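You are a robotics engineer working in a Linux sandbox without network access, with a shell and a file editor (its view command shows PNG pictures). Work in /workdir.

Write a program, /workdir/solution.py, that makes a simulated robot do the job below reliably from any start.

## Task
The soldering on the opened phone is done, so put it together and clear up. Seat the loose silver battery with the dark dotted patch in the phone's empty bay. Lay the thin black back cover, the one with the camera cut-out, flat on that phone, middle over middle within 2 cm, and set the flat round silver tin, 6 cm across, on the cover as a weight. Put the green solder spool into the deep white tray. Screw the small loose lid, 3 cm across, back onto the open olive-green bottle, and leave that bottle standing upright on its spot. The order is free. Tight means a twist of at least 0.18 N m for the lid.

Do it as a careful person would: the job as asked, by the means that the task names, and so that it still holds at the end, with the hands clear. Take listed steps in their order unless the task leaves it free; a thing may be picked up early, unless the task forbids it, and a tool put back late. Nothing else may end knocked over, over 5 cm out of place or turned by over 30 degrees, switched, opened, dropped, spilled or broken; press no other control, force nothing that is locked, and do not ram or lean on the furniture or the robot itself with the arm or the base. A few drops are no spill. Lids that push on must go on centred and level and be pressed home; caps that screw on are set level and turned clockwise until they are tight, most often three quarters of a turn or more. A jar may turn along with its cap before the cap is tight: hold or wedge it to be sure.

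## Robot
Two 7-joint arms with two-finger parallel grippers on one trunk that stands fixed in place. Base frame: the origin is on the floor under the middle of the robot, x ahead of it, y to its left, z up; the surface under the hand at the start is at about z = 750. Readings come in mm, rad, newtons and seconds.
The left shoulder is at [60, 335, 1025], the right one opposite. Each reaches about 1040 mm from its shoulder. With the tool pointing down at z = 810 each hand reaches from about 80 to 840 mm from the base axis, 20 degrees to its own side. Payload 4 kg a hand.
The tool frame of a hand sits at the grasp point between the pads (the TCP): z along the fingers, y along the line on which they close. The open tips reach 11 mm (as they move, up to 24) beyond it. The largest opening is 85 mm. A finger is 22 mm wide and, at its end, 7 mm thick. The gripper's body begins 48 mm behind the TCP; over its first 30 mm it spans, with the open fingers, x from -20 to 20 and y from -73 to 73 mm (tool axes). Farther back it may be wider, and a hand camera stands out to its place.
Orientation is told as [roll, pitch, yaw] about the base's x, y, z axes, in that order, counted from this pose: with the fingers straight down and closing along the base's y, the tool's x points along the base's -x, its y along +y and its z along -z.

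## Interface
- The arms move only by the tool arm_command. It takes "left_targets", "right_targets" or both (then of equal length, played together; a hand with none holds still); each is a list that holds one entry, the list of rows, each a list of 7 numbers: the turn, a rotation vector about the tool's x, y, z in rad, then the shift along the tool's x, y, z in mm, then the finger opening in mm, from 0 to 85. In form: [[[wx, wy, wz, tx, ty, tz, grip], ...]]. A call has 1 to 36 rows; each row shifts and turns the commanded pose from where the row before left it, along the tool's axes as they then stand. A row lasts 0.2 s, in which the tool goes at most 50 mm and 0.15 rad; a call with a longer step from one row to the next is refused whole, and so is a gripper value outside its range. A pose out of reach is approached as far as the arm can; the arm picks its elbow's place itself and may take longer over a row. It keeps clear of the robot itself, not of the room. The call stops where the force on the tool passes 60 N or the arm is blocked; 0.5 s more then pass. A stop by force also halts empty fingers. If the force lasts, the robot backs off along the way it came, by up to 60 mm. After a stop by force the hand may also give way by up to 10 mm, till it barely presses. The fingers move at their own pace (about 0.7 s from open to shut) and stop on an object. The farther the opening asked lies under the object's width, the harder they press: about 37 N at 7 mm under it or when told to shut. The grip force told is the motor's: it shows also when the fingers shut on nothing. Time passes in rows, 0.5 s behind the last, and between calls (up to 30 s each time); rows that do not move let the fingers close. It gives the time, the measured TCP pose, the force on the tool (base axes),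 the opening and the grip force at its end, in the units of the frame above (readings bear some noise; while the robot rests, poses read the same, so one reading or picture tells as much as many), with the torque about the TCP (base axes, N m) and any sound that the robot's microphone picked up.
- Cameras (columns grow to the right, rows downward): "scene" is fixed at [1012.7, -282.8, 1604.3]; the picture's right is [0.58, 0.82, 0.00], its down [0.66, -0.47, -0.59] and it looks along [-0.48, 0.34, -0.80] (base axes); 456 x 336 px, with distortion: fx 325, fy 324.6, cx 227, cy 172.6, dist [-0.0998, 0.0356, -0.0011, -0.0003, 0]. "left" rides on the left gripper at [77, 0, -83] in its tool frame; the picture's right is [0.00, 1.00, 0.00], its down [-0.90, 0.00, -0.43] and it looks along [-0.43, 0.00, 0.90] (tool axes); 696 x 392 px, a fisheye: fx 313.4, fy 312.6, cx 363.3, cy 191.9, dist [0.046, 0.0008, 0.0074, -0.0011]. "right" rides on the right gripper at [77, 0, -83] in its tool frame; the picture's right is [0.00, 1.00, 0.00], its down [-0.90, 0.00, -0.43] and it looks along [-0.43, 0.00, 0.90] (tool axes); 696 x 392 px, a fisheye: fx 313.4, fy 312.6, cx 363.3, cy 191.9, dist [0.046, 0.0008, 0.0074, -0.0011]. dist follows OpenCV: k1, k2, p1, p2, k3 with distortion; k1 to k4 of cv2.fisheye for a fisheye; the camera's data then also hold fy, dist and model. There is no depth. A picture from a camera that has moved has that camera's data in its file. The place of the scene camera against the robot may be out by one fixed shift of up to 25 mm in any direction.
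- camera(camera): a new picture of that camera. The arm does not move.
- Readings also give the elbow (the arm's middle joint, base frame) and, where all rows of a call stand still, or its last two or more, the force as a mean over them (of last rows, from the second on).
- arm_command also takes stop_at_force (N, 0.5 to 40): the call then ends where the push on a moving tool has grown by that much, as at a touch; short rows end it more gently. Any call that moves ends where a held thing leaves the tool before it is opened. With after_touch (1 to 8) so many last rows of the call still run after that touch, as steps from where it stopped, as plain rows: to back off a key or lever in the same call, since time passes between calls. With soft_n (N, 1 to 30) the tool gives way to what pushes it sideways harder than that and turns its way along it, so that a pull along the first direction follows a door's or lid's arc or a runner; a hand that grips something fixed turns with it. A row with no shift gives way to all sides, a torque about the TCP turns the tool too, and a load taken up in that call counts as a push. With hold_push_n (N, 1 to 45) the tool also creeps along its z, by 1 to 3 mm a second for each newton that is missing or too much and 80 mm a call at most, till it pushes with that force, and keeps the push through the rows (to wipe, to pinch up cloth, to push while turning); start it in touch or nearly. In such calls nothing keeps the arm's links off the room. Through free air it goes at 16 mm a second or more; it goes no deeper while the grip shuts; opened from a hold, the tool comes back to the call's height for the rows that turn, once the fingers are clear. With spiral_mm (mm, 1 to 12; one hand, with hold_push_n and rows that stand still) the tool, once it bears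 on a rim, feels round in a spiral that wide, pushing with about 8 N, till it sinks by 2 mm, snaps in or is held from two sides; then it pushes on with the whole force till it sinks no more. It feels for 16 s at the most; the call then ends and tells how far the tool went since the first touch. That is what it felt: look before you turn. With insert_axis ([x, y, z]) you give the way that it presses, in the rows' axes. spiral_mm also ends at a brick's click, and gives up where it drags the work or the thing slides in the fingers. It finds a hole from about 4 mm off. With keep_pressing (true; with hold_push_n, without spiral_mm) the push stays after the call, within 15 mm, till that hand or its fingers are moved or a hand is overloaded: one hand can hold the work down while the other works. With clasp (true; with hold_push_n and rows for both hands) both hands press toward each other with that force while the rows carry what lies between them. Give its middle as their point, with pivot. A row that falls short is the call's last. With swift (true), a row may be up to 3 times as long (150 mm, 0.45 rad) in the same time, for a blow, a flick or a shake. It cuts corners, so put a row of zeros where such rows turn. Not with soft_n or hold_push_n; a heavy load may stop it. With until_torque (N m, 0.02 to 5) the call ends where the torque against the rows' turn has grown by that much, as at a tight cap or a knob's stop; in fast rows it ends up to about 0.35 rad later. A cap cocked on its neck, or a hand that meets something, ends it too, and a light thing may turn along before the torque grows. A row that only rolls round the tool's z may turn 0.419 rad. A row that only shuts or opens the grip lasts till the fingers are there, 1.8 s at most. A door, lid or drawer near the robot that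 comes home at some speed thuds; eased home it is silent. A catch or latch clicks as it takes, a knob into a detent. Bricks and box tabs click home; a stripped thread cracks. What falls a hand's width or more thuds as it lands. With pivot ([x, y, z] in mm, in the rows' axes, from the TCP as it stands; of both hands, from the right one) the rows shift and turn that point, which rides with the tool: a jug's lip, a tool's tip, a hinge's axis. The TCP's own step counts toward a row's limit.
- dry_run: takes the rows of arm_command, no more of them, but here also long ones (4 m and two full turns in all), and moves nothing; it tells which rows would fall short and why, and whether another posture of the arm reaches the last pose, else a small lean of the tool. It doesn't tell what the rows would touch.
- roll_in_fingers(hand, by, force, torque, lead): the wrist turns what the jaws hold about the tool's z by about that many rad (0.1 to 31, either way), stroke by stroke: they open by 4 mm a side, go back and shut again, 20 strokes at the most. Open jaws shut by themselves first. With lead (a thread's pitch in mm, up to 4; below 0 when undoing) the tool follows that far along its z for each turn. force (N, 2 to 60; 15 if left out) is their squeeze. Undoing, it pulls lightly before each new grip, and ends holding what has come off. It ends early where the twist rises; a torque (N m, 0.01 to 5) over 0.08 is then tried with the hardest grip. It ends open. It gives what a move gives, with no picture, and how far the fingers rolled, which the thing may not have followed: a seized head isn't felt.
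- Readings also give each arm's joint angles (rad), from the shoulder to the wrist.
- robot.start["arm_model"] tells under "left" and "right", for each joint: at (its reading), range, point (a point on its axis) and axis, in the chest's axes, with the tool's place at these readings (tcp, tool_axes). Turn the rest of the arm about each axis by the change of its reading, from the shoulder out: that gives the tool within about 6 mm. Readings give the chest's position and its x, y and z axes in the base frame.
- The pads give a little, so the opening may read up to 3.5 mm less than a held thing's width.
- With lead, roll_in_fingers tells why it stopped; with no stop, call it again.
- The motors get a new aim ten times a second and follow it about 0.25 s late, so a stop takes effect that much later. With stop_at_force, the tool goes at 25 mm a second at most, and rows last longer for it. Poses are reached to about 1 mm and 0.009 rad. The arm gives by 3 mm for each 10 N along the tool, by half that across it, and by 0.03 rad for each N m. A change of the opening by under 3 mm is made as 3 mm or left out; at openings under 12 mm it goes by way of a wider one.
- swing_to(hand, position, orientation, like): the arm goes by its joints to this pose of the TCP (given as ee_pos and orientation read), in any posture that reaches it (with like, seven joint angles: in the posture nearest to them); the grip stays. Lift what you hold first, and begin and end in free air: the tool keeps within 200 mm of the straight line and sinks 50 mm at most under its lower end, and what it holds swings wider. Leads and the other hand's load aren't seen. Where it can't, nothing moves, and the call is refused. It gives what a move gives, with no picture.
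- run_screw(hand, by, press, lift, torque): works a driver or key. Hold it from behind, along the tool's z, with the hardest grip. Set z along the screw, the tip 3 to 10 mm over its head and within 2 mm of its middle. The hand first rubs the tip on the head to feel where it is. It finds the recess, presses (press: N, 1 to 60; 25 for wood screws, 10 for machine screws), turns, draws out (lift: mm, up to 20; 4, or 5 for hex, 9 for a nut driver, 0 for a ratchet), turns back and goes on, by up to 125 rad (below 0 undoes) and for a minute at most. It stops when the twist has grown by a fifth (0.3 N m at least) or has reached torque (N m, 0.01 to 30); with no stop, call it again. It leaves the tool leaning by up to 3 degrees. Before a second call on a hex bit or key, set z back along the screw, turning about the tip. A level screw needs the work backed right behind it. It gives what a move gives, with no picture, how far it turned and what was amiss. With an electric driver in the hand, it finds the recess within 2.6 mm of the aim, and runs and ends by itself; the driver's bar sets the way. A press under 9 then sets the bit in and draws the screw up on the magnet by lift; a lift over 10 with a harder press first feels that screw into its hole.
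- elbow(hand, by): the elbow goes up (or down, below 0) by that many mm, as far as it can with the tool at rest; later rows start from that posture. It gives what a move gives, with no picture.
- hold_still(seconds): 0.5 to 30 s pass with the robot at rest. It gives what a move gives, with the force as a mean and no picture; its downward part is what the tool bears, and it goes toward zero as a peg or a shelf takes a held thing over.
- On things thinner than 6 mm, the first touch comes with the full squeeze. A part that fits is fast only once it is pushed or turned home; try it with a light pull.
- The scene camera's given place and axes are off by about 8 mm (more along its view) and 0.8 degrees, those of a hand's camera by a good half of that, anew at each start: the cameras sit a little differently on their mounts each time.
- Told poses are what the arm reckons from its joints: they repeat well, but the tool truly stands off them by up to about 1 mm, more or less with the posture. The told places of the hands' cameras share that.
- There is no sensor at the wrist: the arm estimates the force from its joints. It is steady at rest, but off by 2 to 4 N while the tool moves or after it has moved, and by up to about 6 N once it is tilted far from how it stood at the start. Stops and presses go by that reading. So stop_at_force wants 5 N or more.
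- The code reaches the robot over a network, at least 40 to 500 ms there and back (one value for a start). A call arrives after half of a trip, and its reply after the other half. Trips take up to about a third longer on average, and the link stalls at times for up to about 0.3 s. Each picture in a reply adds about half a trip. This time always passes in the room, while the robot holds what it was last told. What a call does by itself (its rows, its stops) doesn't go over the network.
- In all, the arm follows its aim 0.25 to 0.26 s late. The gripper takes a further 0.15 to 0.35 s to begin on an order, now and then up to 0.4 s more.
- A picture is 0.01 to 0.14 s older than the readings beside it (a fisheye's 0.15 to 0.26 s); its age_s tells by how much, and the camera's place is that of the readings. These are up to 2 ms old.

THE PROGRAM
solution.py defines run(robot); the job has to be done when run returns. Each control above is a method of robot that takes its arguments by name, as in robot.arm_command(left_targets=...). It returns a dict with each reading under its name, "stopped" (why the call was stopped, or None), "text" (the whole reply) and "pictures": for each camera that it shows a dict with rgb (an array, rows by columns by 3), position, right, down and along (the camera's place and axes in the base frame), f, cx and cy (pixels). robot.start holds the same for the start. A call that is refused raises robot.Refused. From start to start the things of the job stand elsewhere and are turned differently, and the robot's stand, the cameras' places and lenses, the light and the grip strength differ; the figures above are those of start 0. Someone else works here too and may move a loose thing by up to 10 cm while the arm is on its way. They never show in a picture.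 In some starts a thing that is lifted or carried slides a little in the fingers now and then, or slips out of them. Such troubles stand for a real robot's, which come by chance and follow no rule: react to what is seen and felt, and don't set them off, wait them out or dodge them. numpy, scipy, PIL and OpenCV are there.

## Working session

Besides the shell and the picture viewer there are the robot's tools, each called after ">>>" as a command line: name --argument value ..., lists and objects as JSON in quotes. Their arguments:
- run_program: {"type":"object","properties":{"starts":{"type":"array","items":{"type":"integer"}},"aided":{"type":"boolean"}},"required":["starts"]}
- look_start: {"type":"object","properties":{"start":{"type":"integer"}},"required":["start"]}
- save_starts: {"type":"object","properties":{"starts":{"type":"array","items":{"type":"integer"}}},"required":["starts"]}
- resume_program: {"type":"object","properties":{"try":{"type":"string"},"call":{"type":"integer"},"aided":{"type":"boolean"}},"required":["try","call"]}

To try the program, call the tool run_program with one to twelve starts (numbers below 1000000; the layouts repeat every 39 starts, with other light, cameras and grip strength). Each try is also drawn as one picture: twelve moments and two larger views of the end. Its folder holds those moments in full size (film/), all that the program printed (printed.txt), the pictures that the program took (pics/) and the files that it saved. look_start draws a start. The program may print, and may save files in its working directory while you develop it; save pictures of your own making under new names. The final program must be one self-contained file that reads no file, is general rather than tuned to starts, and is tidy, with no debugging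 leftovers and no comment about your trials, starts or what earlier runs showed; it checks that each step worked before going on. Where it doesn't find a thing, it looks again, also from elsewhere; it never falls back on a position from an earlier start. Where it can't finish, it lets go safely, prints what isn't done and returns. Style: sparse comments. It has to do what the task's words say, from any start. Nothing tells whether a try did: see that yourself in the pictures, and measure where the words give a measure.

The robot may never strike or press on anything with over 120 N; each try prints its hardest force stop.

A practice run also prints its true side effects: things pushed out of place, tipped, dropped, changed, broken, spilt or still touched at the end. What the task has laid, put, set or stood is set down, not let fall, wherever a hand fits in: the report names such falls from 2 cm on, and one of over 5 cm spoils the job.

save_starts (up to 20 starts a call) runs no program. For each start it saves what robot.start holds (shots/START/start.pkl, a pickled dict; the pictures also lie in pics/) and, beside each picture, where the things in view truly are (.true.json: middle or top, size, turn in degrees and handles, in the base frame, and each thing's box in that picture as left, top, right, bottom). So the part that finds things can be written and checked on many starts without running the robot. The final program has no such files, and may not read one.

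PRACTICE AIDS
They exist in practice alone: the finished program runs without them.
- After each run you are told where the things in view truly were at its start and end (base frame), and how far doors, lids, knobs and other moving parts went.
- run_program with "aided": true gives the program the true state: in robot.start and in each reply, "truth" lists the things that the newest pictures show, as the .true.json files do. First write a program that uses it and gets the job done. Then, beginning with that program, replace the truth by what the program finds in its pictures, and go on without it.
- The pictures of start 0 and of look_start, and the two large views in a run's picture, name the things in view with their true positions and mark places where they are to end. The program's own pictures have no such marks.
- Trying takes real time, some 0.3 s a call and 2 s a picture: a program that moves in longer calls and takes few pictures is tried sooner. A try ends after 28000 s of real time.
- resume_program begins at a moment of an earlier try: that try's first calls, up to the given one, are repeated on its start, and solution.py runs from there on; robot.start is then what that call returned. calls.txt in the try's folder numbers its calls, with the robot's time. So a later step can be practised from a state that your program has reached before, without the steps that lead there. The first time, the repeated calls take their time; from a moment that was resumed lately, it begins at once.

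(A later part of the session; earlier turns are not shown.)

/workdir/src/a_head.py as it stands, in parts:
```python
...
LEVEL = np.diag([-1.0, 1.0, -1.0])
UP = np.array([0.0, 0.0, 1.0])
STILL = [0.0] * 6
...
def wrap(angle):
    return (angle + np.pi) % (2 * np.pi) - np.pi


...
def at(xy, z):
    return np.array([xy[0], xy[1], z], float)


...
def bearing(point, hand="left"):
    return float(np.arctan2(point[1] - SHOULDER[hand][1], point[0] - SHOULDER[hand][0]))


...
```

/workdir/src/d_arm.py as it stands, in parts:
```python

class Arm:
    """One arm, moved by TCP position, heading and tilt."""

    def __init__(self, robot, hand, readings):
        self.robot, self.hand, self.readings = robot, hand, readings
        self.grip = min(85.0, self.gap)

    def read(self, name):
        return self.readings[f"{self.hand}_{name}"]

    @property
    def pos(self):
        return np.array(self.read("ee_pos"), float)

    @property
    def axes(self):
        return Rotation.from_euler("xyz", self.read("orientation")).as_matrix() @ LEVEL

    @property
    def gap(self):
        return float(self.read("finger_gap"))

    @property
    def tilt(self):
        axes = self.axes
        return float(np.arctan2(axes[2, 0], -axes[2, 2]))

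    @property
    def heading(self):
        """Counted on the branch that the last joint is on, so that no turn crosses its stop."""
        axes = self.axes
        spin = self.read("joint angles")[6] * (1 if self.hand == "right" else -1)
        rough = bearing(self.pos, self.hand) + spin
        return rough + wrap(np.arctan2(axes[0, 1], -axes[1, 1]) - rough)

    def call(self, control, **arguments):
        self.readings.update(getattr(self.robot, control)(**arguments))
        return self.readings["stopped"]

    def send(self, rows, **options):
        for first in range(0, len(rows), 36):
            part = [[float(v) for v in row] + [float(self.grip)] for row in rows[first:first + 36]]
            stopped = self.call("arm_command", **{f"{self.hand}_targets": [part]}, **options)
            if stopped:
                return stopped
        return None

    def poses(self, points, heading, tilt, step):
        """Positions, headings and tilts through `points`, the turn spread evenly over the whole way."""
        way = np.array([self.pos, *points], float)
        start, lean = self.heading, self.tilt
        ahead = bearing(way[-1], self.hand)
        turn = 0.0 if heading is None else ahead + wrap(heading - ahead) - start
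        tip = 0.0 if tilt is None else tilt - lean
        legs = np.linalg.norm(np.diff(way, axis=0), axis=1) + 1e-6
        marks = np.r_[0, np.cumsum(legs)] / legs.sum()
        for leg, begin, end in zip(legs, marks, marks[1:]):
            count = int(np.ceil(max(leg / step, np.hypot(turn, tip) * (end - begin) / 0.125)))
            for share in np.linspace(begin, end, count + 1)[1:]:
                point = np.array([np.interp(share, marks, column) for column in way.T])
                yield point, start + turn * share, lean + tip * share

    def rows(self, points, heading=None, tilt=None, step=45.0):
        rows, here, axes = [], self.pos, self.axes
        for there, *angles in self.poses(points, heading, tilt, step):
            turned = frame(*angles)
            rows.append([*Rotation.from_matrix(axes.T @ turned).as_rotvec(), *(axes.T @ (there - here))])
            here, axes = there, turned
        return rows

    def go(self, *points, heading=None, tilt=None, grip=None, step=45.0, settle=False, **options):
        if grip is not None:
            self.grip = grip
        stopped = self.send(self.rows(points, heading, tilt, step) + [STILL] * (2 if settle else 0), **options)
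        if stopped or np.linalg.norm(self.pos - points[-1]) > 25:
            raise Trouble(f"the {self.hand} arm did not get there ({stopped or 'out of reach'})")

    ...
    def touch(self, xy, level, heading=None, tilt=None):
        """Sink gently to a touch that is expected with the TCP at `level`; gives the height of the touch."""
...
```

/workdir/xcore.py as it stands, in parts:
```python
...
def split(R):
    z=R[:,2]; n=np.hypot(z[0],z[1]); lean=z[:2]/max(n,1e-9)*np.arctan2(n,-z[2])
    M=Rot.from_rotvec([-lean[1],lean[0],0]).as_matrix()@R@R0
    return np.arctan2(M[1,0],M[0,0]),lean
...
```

View /workdir/v/a.png

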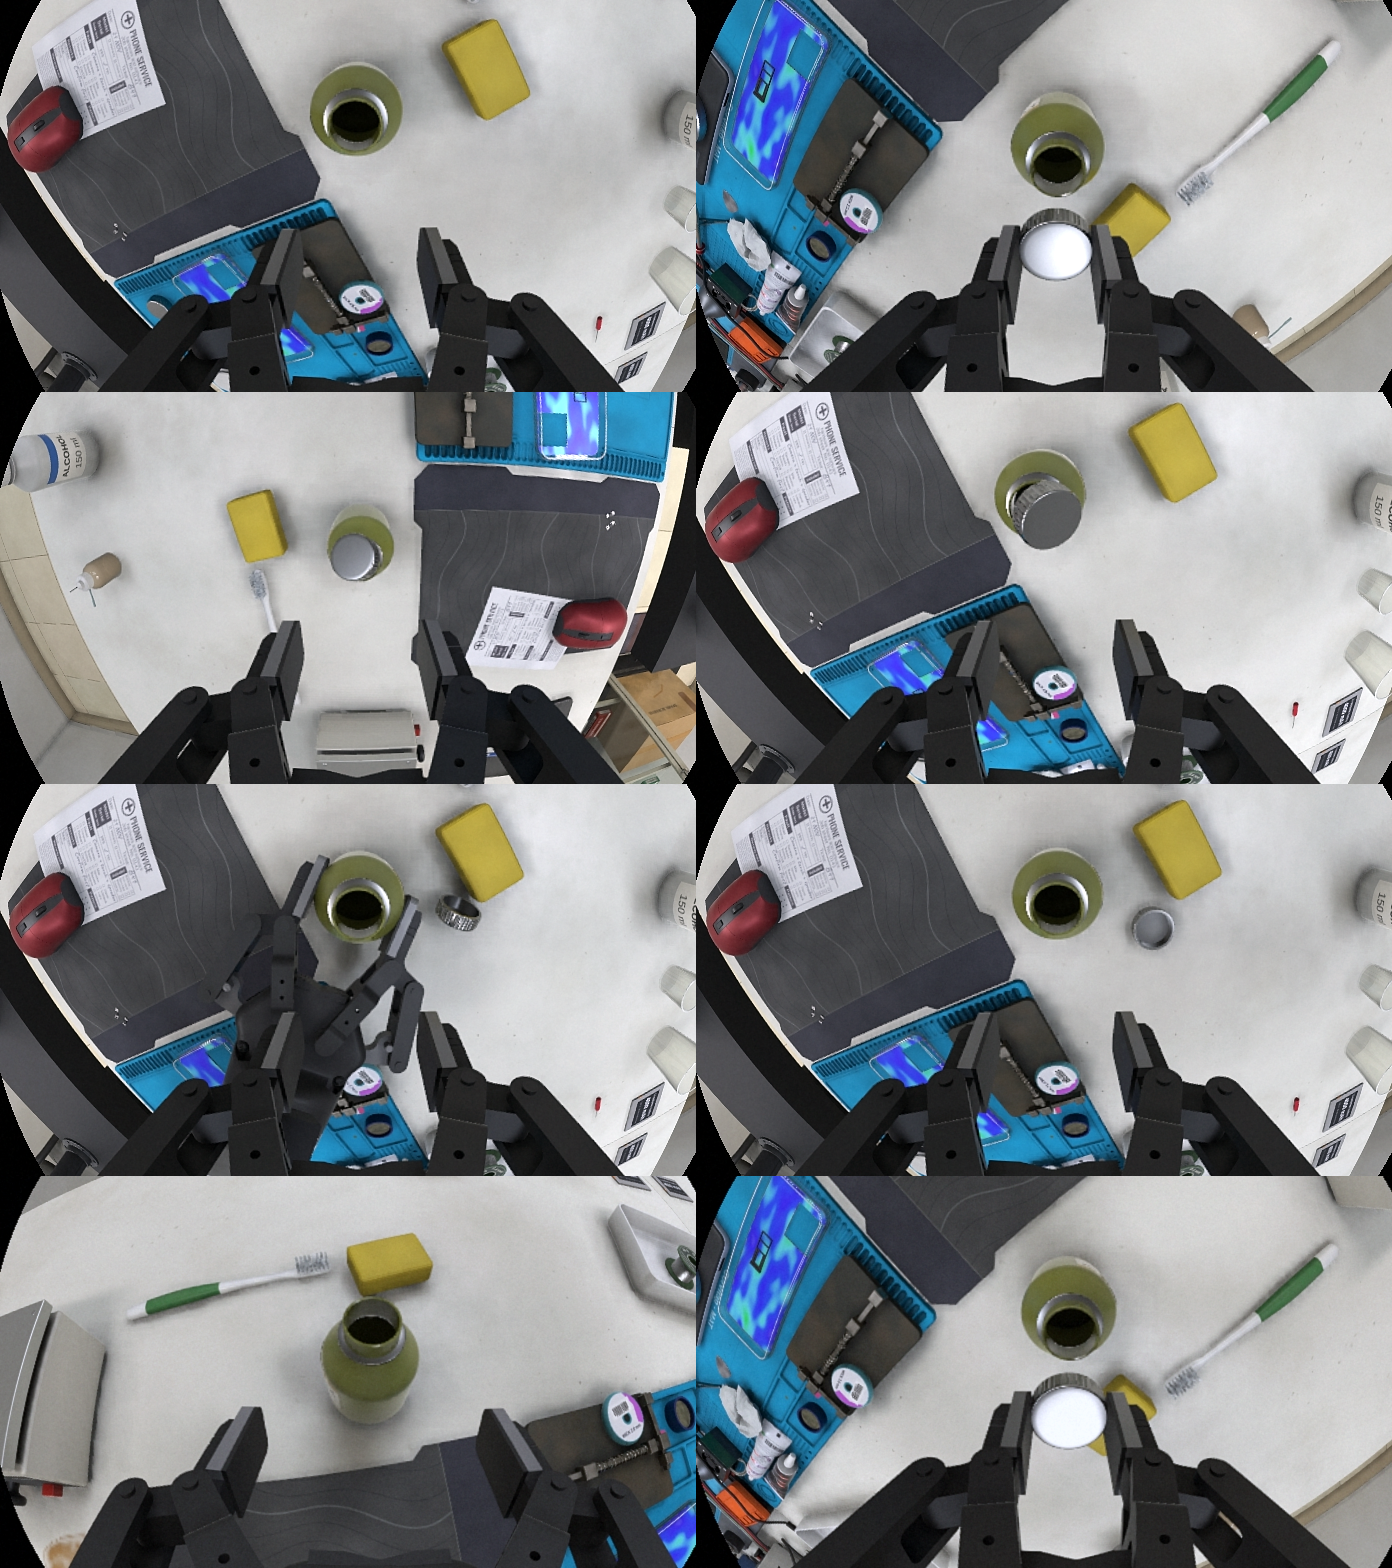

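```bash
cd /workdir; python - <<'E'
s=open('src/d_arm.py').read()
a=s.index("class Arm"); b=s.index("    def poses")
s=s[:a]+'''class Arm:
    """One arm, moved by TCP position, heading and tilt."""

    def __init__(self, robot, hand, readings):
        self.robot, self.hand, self.readings = robot, hand, readings
        self.grip = min(85.0, self.gap)
        self.aim, self.axes = self.measured()

    def read(self, name):
        return self.readings[f"{self.hand}_{name}"]

    def measured(self):
        return self.pos, Rotation.from_euler("xyz", self.read("orientation")).as_matrix() @ LEVEL

    @property
    def pos(self):
        return np.array(self.read("ee_pos"), float)

    @property
    def gap(self):
        return float(self.read("finger_gap"))

    @property
    def tilt(self):
        return float(np.arctan2(self.axes[2, 0], -self.axes[2, 2]))

    @property
    def heading(self):
        """Counted on the branch that the last joint is on, so that no turn crosses its stop."""
        spin = self.read("joint angles")[6] * (1 if self.hand == "right" else -1)
        rough = bearing(self.pos, self.hand) + spin
        return rough + wrap(np.arctan2(self.axes[0, 1], -self.axes[1, 1]) - rough)

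    def call(self, control, **arguments):
        """Rows count from the commanded pose, which gives way to the measured one after a stop or a miss."""
        self.readings.update(getattr(self.robot, control)(**arguments))
        pos, axes = self.measured()
        if self.readings["stopped"] or np.linalg.norm(pos - self.aim) > 4 or np.abs(axes - self.axes).max() > 0.025:
            self.aim, self.axes = pos, axes
        return self.readings["stopped"]

    def send(self, rows, **options):
        for first in range(0, len(rows), 36):
            part = [[float(v) for v in row] + [float(self.grip)] for row in rows[first:first + 36]]
            for row in part:
                self.aim = self.aim + self.axes @ row[3:6]
                self.axes = self.axes @ Rotation.from_rotvec(row[:3]).as_matrix()
            stopped = self.call("arm_command", **{f"{self.hand}_targets": [part]}, **options)
            if stopped:
                return stopped
        return None

'''+s[b:]
s=s.replace("way = np.array([self.pos, *points], float)","way = np.array([self.aim, *points], float)").replace("rows, here, axes = [], self.pos, self.axes","rows, here, axes = [], self.aim, self.axes")
open('src/d_arm.py','w').write(s)
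E
cat > src/x_lid.py <<'E'

def run(robot):
    R=dict(robot.start); L=Arm(robot,'left',R); L.grip=0
    def tr():
        r=robot.camera(camera='left'); return {t['name']:(t['centre'],t['tilt']) for t in r['truth'] if t['name'] in('lid','flux bottle') and t['centre'][0]<900}
    h=L.heading
    B=np.array([659.4,212.0])
    for d in [(0,0),(1,0),(-1,0),(0,1),(0,-1),(2,0),(-2,0),(0,2),(0,-2),(0,0)]:
        xy=B+d; L.go(at(xy,868),heading=h,tilt=0,settle=True); p=L.pos
        z=L.touch(xy,857,h,0); print(d,p,L.pos,L.read('wrist_force'),tr())
        L.go(at(xy,868))
    for d in [(3,0),(-2,-2),(0,4)]:
        xy=B+d; L.go(at(xy,868),heading=h,tilt=0,settle=True)
        z=L.touch(xy,857,h,0); t=R['t']; L.send([STILL]*3,hold_push_n=10,spiral_mm=5); print('spiral',d,z,L.pos,'%.1f'%(R['t']-t),R['stopped'],[l for l in R['text'].split('\n') if not l.startswith(('left','right','chest','t:','stopped'))],tr())
        L.go(L.pos+25*UP,step=10); print(L.pos,tr())
E
cd src; cat a_head.py d_arm.py x_lid.py > ../solution.py
```

```text
(no output)
```

>>> resume_program --try "runs/017_start0" --call 136 --aided true

```text
start 0: the program ran to its end; ended at 400 s after 58 calls; force stops 0; side effects: flux bottle was pushed out of place; flux bottle/cap is still touched; picture: runs/018_start0/film.png
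truly, at the start (base frame, mm): phone battery middle [564.0, 221.0, 754.0], turned -90.0 degrees; phone battery bay top [374.0, -55.0, 755.0], turned -90.0 degrees; back cover middle [500.0, 53.0, 765.0], turned -85.0 degrees; opened phone middle [374.0, -37.0, 756.0], turned -90.0 degrees; alcohol pad tin middle [870.0, 209.0, 757.0], turned -20.0 degrees; solder spool middle [480.0, 192.0, 765.0], turned -114.0 degrees; white tray top [679.0, -183.0, 753.0], turned -90.0 degrees; flux bottle middle [701.0, -1.0, 791.0], turned -90.0 degrees; lamp head middle [421.0, -280.0, 1115.0], turned to -0.0 degrees (shut 0.0, open 50.0); crumpled tissue middle [504.0, -122.0, 763.0]; opening pick middle [451.0, -104.0, 753.0], turned -123.0 degrees; gooseneck lamp middle [461.0, -331.0, 947.0], turned -90.0 degrees; silicone repair mat middle [457.0, -77.0, 753.0], turned -90.0 degrees; tweezers middle [420.0, -178.0, 755.0], turned -130.0 degrees; tweezers leg middle [428.0, -175.0, 755.0], turned to -0.0 degrees (shut 0.0, open 4.0); precision screwdriver middle [409.0, -183.0, 762.0], turned 15.0 degrees
truly, at the end (base frame, mm): phone battery bay top [376.0, -55.0, 755.0], turned -90.0 degrees; back cover middle [376.0, -37.0, 762.0], turned -90.0 degrees; opened phone middle [376.0, -37.0, 756.0], turned -90.0 degrees; alcohol pad tin middle [374.0, -34.0, 770.0], turned -60.0 degrees; solder spool middle [676.0, -183.0, 767.0], turned -65.0 degrees; white tray top [679.0, -183.0, 753.0], turned -90.0 degrees; flux bottle middle [663.0, 210.0, 811.0], turned -73.0 degrees; lid middle [663.0, 210.0, 854.0], turned 86.0 degrees; cleaning sponge middle [750.0, 200.0, 761.0]; board holder middle [566.0, 74.0, 764.0], turned -89.0 degrees; desolder wick reel middle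 [593.0, 50.0, 766.0], turned -79.0 degrees; toothbrush middle [755.0, 340.0, 758.0], turned -86.0 degrees; holder jaw middle [566.0, 33.0, 767.0], slid to -0.0 (shut 0.0, open 35.0); mouse pad middle [456.0, 265.0, 751.0], turned -90.0 degrees; job sheet middle [464.0, 340.0, 752.0], its own corners [[405.0, 405.0, 750.0], [385.0, 302.0, 752.0], [522.0, 274.0, 752.0], [543.0, 377.0, 752.0]], 100% lying open; rosin pot middle [579.0, -32.0, 758.0], turned -90.0 degrees
truly, parts that move: lamp head turns from 0 (shut) to 50 (open) degrees: -0 at the start, -0 to -0 on the way, -0 at the end; tweezers leg turns from 0 (shut) to 4 (open) degrees: -0 at the start, -0 to -0 on the way, -0 at the end; secondary mouse button turns from 0 (shut) to 2 (open) degrees: -0 at the start, -0 to -0 on the way, -0 at the end; mouse wheel turns from 0 (shut) to 360 (open) degrees: -0 at the start, -0 to -0 on the way, -0 at the end; primary mouse button turns from 0 (shut) to 2 (open) degrees: -0 at the start, -0 to -0 on the way, -0 at the end; holder jaw slides from 0 (shut) to 35 (open) mm: -0 at the start, -0 to -0 on the way, -0 at the end; heating plate switch slides from 0 (shut) to 8 (open) mm: -0 at the start, -0 to -0 on the way, -0 at the end; fan rotor turns from 0 (shut) to 360 (open) degrees: 0 at the start, 0 to 0 on the way, 0 at the end
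(0, 0) [659.5 212.1 867.4] [659.6 211.9 854.9] [1.2, 0.1, 0.4] {'flux bottle': ([659.0, 212.0, 792.0], 0), 'lid': ([660.0, 212.0, 834.0], 0)}
(1, 0) [660.6 211.9 868. ] [661.  212.  854.7] [-0.8, 1.3, 0.0] {'flux bottle': ([661.0, 212.0, 792.0], 0), 'lid': ([661.0, 212.0, 834.0], 0)}
(-1, 0) [658.5 212.2 867.8] [658.1 212.2 854.8] [1.4, 1.0, 0.2] {'flux bottle': ([658.0, 212.0, 792.0], 0), 'lid': ([658.0, 212.0, 834.0], 0)}
(0, 1) [659.3 213.3 867.6] [659.3 212.8 854.9] [2.7, 1.1, 1.3] {'flux bottle': ([659.0, 213.0, 792.0], 0), 'lid': ([660.0, 213.0, 834.0], 0)}
(0, -1) [659.2 211.2 867.7] [659.7 211.1 855.1] [0.7, 2.0, 2.1] {'flux bottle': ([659.0, 211.0, 792.0], 1), 'lid': ([660.0, 211.0, 834.0], 1)}
(2, 0) [661.3 212.  867.8] [661.5 211.9 854.7] [1.5, 1.3, 3.0] {'flux bottle': ([661.0, 212.0, 792.0], 0), 'lid': ([662.0, 212.0, 834.0], 0)}
(-2, 0) [656.6 211.8 868.2] [657.4 211.9 854.9] [1.0, 1.9, 0.6] {'flux bottle': ([657.0, 212.0, 792.0], 0), 'lid': ([657.0, 212.0, 834.0], 0)}
(0, 2) [658.9 214.5 867.5] [659.  214.  854.9] [-0.1, 1.5, 0.5] {'flux bottle': ([659.0, 214.0, 792.0], 1), 'lid': ([659.0, 214.0, 834.0], 1)}
(0, -2) [659.3 209.8 868.1] [659.8 210.1 855. ] [1.7, 1.6, 0.4] {'flux bottle': ([660.0, 210.0, 792.0], 0), 'lid': ([660.0, 210.0, 834.0], 0)}
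(0, 0) [658.7 211.7 867.4] [658.9 212.1 854.8] [-0.4, 1.2, -0.2] {'flux bottle': ([659.0, 212.0, 792.0], 0), 'lid': ([659.0, 212.0, 834.0], 0)}
spiral (3, 0) 854.9 [667.3 207.9 854.7] 17.5 None ['the left tool went since the first touch: [4.3, -4.1, -0.2]'] {'flux bottle': ([667.0, 208.0, 791.0], 0), 'lid': ([667.0, 208.0, 834.0], 0)}
[666.4 206.9 874.5] {'flux bottle': ([666.0, 206.0, 811.0], 1), 'lid': ([666.0, 207.0, 854.0], 1)}
spiral (-2, -2) 854.9 [655.1 204.2 854.9] 17.4 None ['the left tool went since the first touch: [-2.5, -5.3, -0.1]'] {'flux bottle': ([655.0, 204.0, 792.0], 0), 'lid': ([655.0, 204.0, 834.0], 0)}
[652.9 204.8 874.8] {'flux bottle': ([652.0, 204.0, 812.0], 1), 'lid': ([653.0, 205.0, 854.0], 1)}
spiral (0, 4) 854.9 [664.8 211.8 854.8] 17.5 None ['the left tool went since the first touch: [4.9, -2.9, -0.2]'] {'flux bottle': ([665.0, 212.0, 791.0], 0), 'lid': ([665.0, 212.0, 834.0], 0)}
[662.8 210.  874.7] {'flux bottle': ([663.0, 210.0, 811.0], 1), 'lid': ([663.0, 210.0, 854.0], 1)}
```

```bash
cd /workdir; cat > src/x_lid.py <<'E'

def run(robot):
    R=dict(robot.start); L=Arm(robot,'left',R); L.grip=0
    def tr():
        r=robot.camera(camera='left'); return [(t['centre'],t['tilt']) for t in r['truth'] if t['name'] in('lid','flux bottle') and t['centre'][0]<900]
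    h=L.heading
    B=np.array([659.2,211.9])
    for d in [(3,0),(0,-3),(-2.2,0),(0,2.2),(1.6,0),(0,-1.6),(-1,0),(0,0)]:
        xy=B+d; L.go(at(xy,866),heading=h,tilt=0,settle=True)
        z=L.touch(xy,857,h,0); print(d,L.pos,L.read('wrist_force'),tr())
        if z<856.5: break
        if d==(0,-3) and SPIRAL:
            t=R['t']; L.send([STILL]*3,hold_push_n=10,spiral_mm=5); print('spiral',d,z,L.pos,'%.1f'%(R['t']-t),R['stopped'],[l for l in R['text'].split('\n') if not l.startswith(('left','right','chest','t:','stopped'))],tr()); return
        L.go(at(xy,866))
SPIRAL=0
E
cd src; cat a_head.py d_arm.py x_lid.py > ../solution.py
```

```text
(no output)
```

>>> resume_program --try "runs/017_start0" --call 136 --aided true

```text
start 0: the program ran to its end; ended at 311 s after 31 calls; force stops 0; side effects: flux bottle was pushed out of place; flux bottle/cap is still touched; picture: runs/019_start0/film.png
truly, at the start (base frame, mm): phone battery middle [564.0, 221.0, 754.0], turned -90.0 degrees; phone battery bay top [374.0, -55.0, 755.0], turned -90.0 degrees; back cover middle [500.0, 53.0, 765.0], turned -85.0 degrees; opened phone middle [374.0, -37.0, 756.0], turned -90.0 degrees; alcohol pad tin middle [870.0, 209.0, 757.0], turned -20.0 degrees; solder spool middle [480.0, 192.0, 765.0], turned -114.0 degrees; white tray top [679.0, -183.0, 753.0], turned -90.0 degrees; flux bottle middle [701.0, -1.0, 791.0], turned -90.0 degrees; lamp head middle [421.0, -280.0, 1115.0], turned to -0.0 degrees (shut 0.0, open 50.0); crumpled tissue middle [504.0, -122.0, 763.0]; opening pick middle [451.0, -104.0, 753.0], turned -123.0 degrees; gooseneck lamp middle [461.0, -331.0, 947.0], turned -90.0 degrees; silicone repair mat middle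 [457.0, -77.0, 753.0], turned -90.0 degrees; tweezers middle [420.0, -178.0, 755.0], turned -130.0 degrees; tweezers leg middle [428.0, -175.0, 755.0], turned to -0.0 degrees (shut 0.0, open 4.0); precision screwdriver middle [409.0, -183.0, 762.0], turned 15.0 degrees
truly, at the end (base frame, mm): phone battery bay top [376.0, -55.0, 755.0], turned -90.0 degrees; back cover middle [376.0, -37.0, 762.0], turned -90.0 degrees; opened phone middle [376.0, -37.0, 756.0], turned -90.0 degrees; alcohol pad tin middle [374.0, -34.0, 770.0], turned -60.0 degrees; solder spool middle [676.0, -183.0, 767.0], turned -65.0 degrees; white tray top [679.0, -183.0, 753.0], turned -90.0 degrees; flux bottle middle [659.0, 212.0, 792.0], turned -74.0 degrees; lid middle [659.0, 212.0, 834.0], turned 87.0 degrees; cleaning sponge middle [750.0, 200.0, 761.0]; board holder middle [566.0, 74.0, 764.0], turned -89.0 degrees; desolder wick reel middle [593.0, 50.0, 766.0], turned -79.0 degrees; toothbrush middle [755.0, 340.0, 758.0], turned -86.0 degrees; holder jaw middle [566.0, 33.0, 767.0], slid to -0.0 (shut 0.0, open 35.0); mouse pad middle [456.0, 265.0, 751.0], turned -90.0 degrees; job sheet middle [464.0, 340.0, 752.0], its own corners [[405.0, 405.0, 750.0], [385.0, 302.0, 752.0], [522.0, 274.0, 752.0], [543.0, 377.0, 752.0]], 100% lying open; phone case middle [462.0, 56.0, 758.0], turned -85.0 degrees
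truly, parts that move: lamp head turns from 0 (shut) to 50 (open) degrees: -0 at the start, -0 to -0 on the way, -0 at the end; tweezers leg turns from 0 (shut) to 4 (open) degrees: -0 at the start, -0 to -0 on the way, -0 at the end; holder jaw slides from 0 (shut) to 35 (open) mm: -0 at the start, -0 to -0 on the way, -0 at the end
(3, 0) [662.4 212.  859.3] [2.0, -0.4, 1.5] [([659.0, 212.0, 791.0], 0), ([662.0, 212.0, 838.0], 0)]
(0, -3) [659.6 209.4 859.2] [1.4, 3.4, 0.7] [([659.0, 212.0, 791.0], 0), ([660.0, 210.0, 839.0], 0)]
(-2.2, 0) [657.6 211.7 859.3] [1.6, 4.6, 2.1] [([659.0, 212.0, 792.0], 0), ([658.0, 212.0, 839.0], 0)]
(0, 2.2) [659.2 213.9 859.2] [1.7, 2.6, 2.2] [([659.0, 212.0, 791.0], 0), ([659.0, 214.0, 839.0], 1)]
(1.6, 0) [660.4 212.  859. ] [3.1, 4.1, 1.9] [([659.0, 212.0, 791.0], 0), ([660.0, 212.0, 838.0], 1)]
(0, -1.6) [659.2 210.  859.4] [1.3, 0.0, 0.1] [([659.0, 212.0, 791.0], 0), ([660.0, 210.0, 839.0], 0)]
(-1, 0) [658.4 212.  859.4] [0.8, 3.2, -0.2] [([659.0, 212.0, 791.0], 0), ([658.0, 212.0, 839.0], 1)]
(0, 0) [658.4 212.1 854.6] [1.9, 0.9, 1.9] [([659.0, 212.0, 792.0], 0), ([659.0, 212.0, 834.0], 0)]
```

```bash
cd /workdir; sed -i 's/^SPIRAL=0/SPIRAL=1/' solution.py
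```

```text
(no output)
```

>>> resume_program --try "runs/017_start0" --call 136 --aided true

```text
start 0: the program ran to its end; ended at 295 s after 9 calls; force stops 0; side effects: flux bottle was pushed out of place; flux bottle/cap is still touched; picture: runs/020_start0/film.png
truly, at the start (base frame, mm): phone battery middle [564.0, 221.0, 754.0], turned -90.0 degrees; phone battery bay top [374.0, -55.0, 755.0], turned -90.0 degrees; back cover middle [500.0, 53.0, 765.0], turned -85.0 degrees; opened phone middle [374.0, -37.0, 756.0], turned -90.0 degrees; alcohol pad tin middle [870.0, 209.0, 757.0], turned -20.0 degrees; solder spool middle [480.0, 192.0, 765.0], turned -114.0 degrees; white tray top [679.0, -183.0, 753.0], turned -90.0 degrees; flux bottle middle [701.0, -1.0, 791.0], turned -90.0 degrees; lamp head middle [421.0, -280.0, 1115.0], turned to -0.0 degrees (shut 0.0, open 50.0); crumpled tissue middle [504.0, -122.0, 763.0]; opening pick middle [451.0, -104.0, 753.0], turned -123.0 degrees; gooseneck lamp middle [461.0, -331.0, 947.0], turned -90.0 degrees; silicone repair mat middle [457.0, -77.0, 753.0], turned -90.0 degrees; tweezers middle [420.0, -178.0, 755.0], turned -130.0 degrees; tweezers leg middle [428.0, -175.0, 755.0], turned to -0.0 degrees (shut 0.0, open 4.0); precision screwdriver middle [409.0, -183.0, 762.0], turned 15.0 degrees
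truly, at the end (base frame, mm): phone battery bay top [376.0, -55.0, 755.0], turned -90.0 degrees; back cover middle [376.0, -37.0, 762.0], turned -90.0 degrees; opened phone middle [376.0, -37.0, 756.0], turned -90.0 degrees; alcohol pad tin middle [374.0, -34.0, 770.0], turned -60.0 degrees; solder spool middle [676.0, -183.0, 767.0], turned -65.0 degrees; white tray top [679.0, -183.0, 753.0], turned -90.0 degrees; flux bottle middle [667.0, 209.0, 792.0], turned -73.0 degrees; lid middle [667.0, 209.0, 834.0], turned 87.0 degrees; cleaning sponge middle [750.0, 200.0, 761.0]; board holder middle [566.0, 74.0, 764.0], turned -89.0 degrees; toothbrush middle [755.0, 340.0, 758.0], turned -86.0 degrees; desolder wick reel middle [593.0, 50.0, 766.0], turned -79.0 degrees; holder jaw middle [566.0, 33.0, 767.0], slid to -0.0 (shut 0.0, open 35.0); mouse pad middle [456.0, 265.0, 751.0], turned -90.0 degrees; job sheet middle [464.0, 340.0, 752.0], its own corners [[405.0, 405.0, 750.0], [385.0, 302.0, 752.0], [522.0, 274.0, 752.0], [543.0, 377.0, 752.0]], 100% lying open; rosin pot middle [579.0, -32.0, 758.0], turned -90.0 degrees
truly, parts that move: lamp head turns from 0 (shut) to 50 (open) degrees: -0 at the start, -0 to -0 on the way, -0 at the end; tweezers leg turns from 0 (shut) to 4 (open) degrees: -0 at the start, -0 to -0 on the way, -0 at the end; holder jaw slides from 0 (shut) to 35 (open) mm: -0 at the start, -0 to -0 on the way, -0 at the end
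(3, 0) [662.4 212.  859.3] [2.0, -0.4, 1.5] [([659.0, 212.0, 791.0], 0), ([662.0, 212.0, 838.0], 0)]
(0, -3) [659.6 209.4 859.2] [1.4, 3.4, 0.7] [([659.0, 212.0, 791.0], 0), ([660.0, 210.0, 839.0], 0)]
spiral (0, -3) 859.2 [666.8 208.7 854.8] 18.0 None ['the left tool went since the first touch: [7.0, -0.7, -4.4]'] [([667.0, 209.0, 792.0], 1), ([667.0, 209.0, 834.0], 0)]
```

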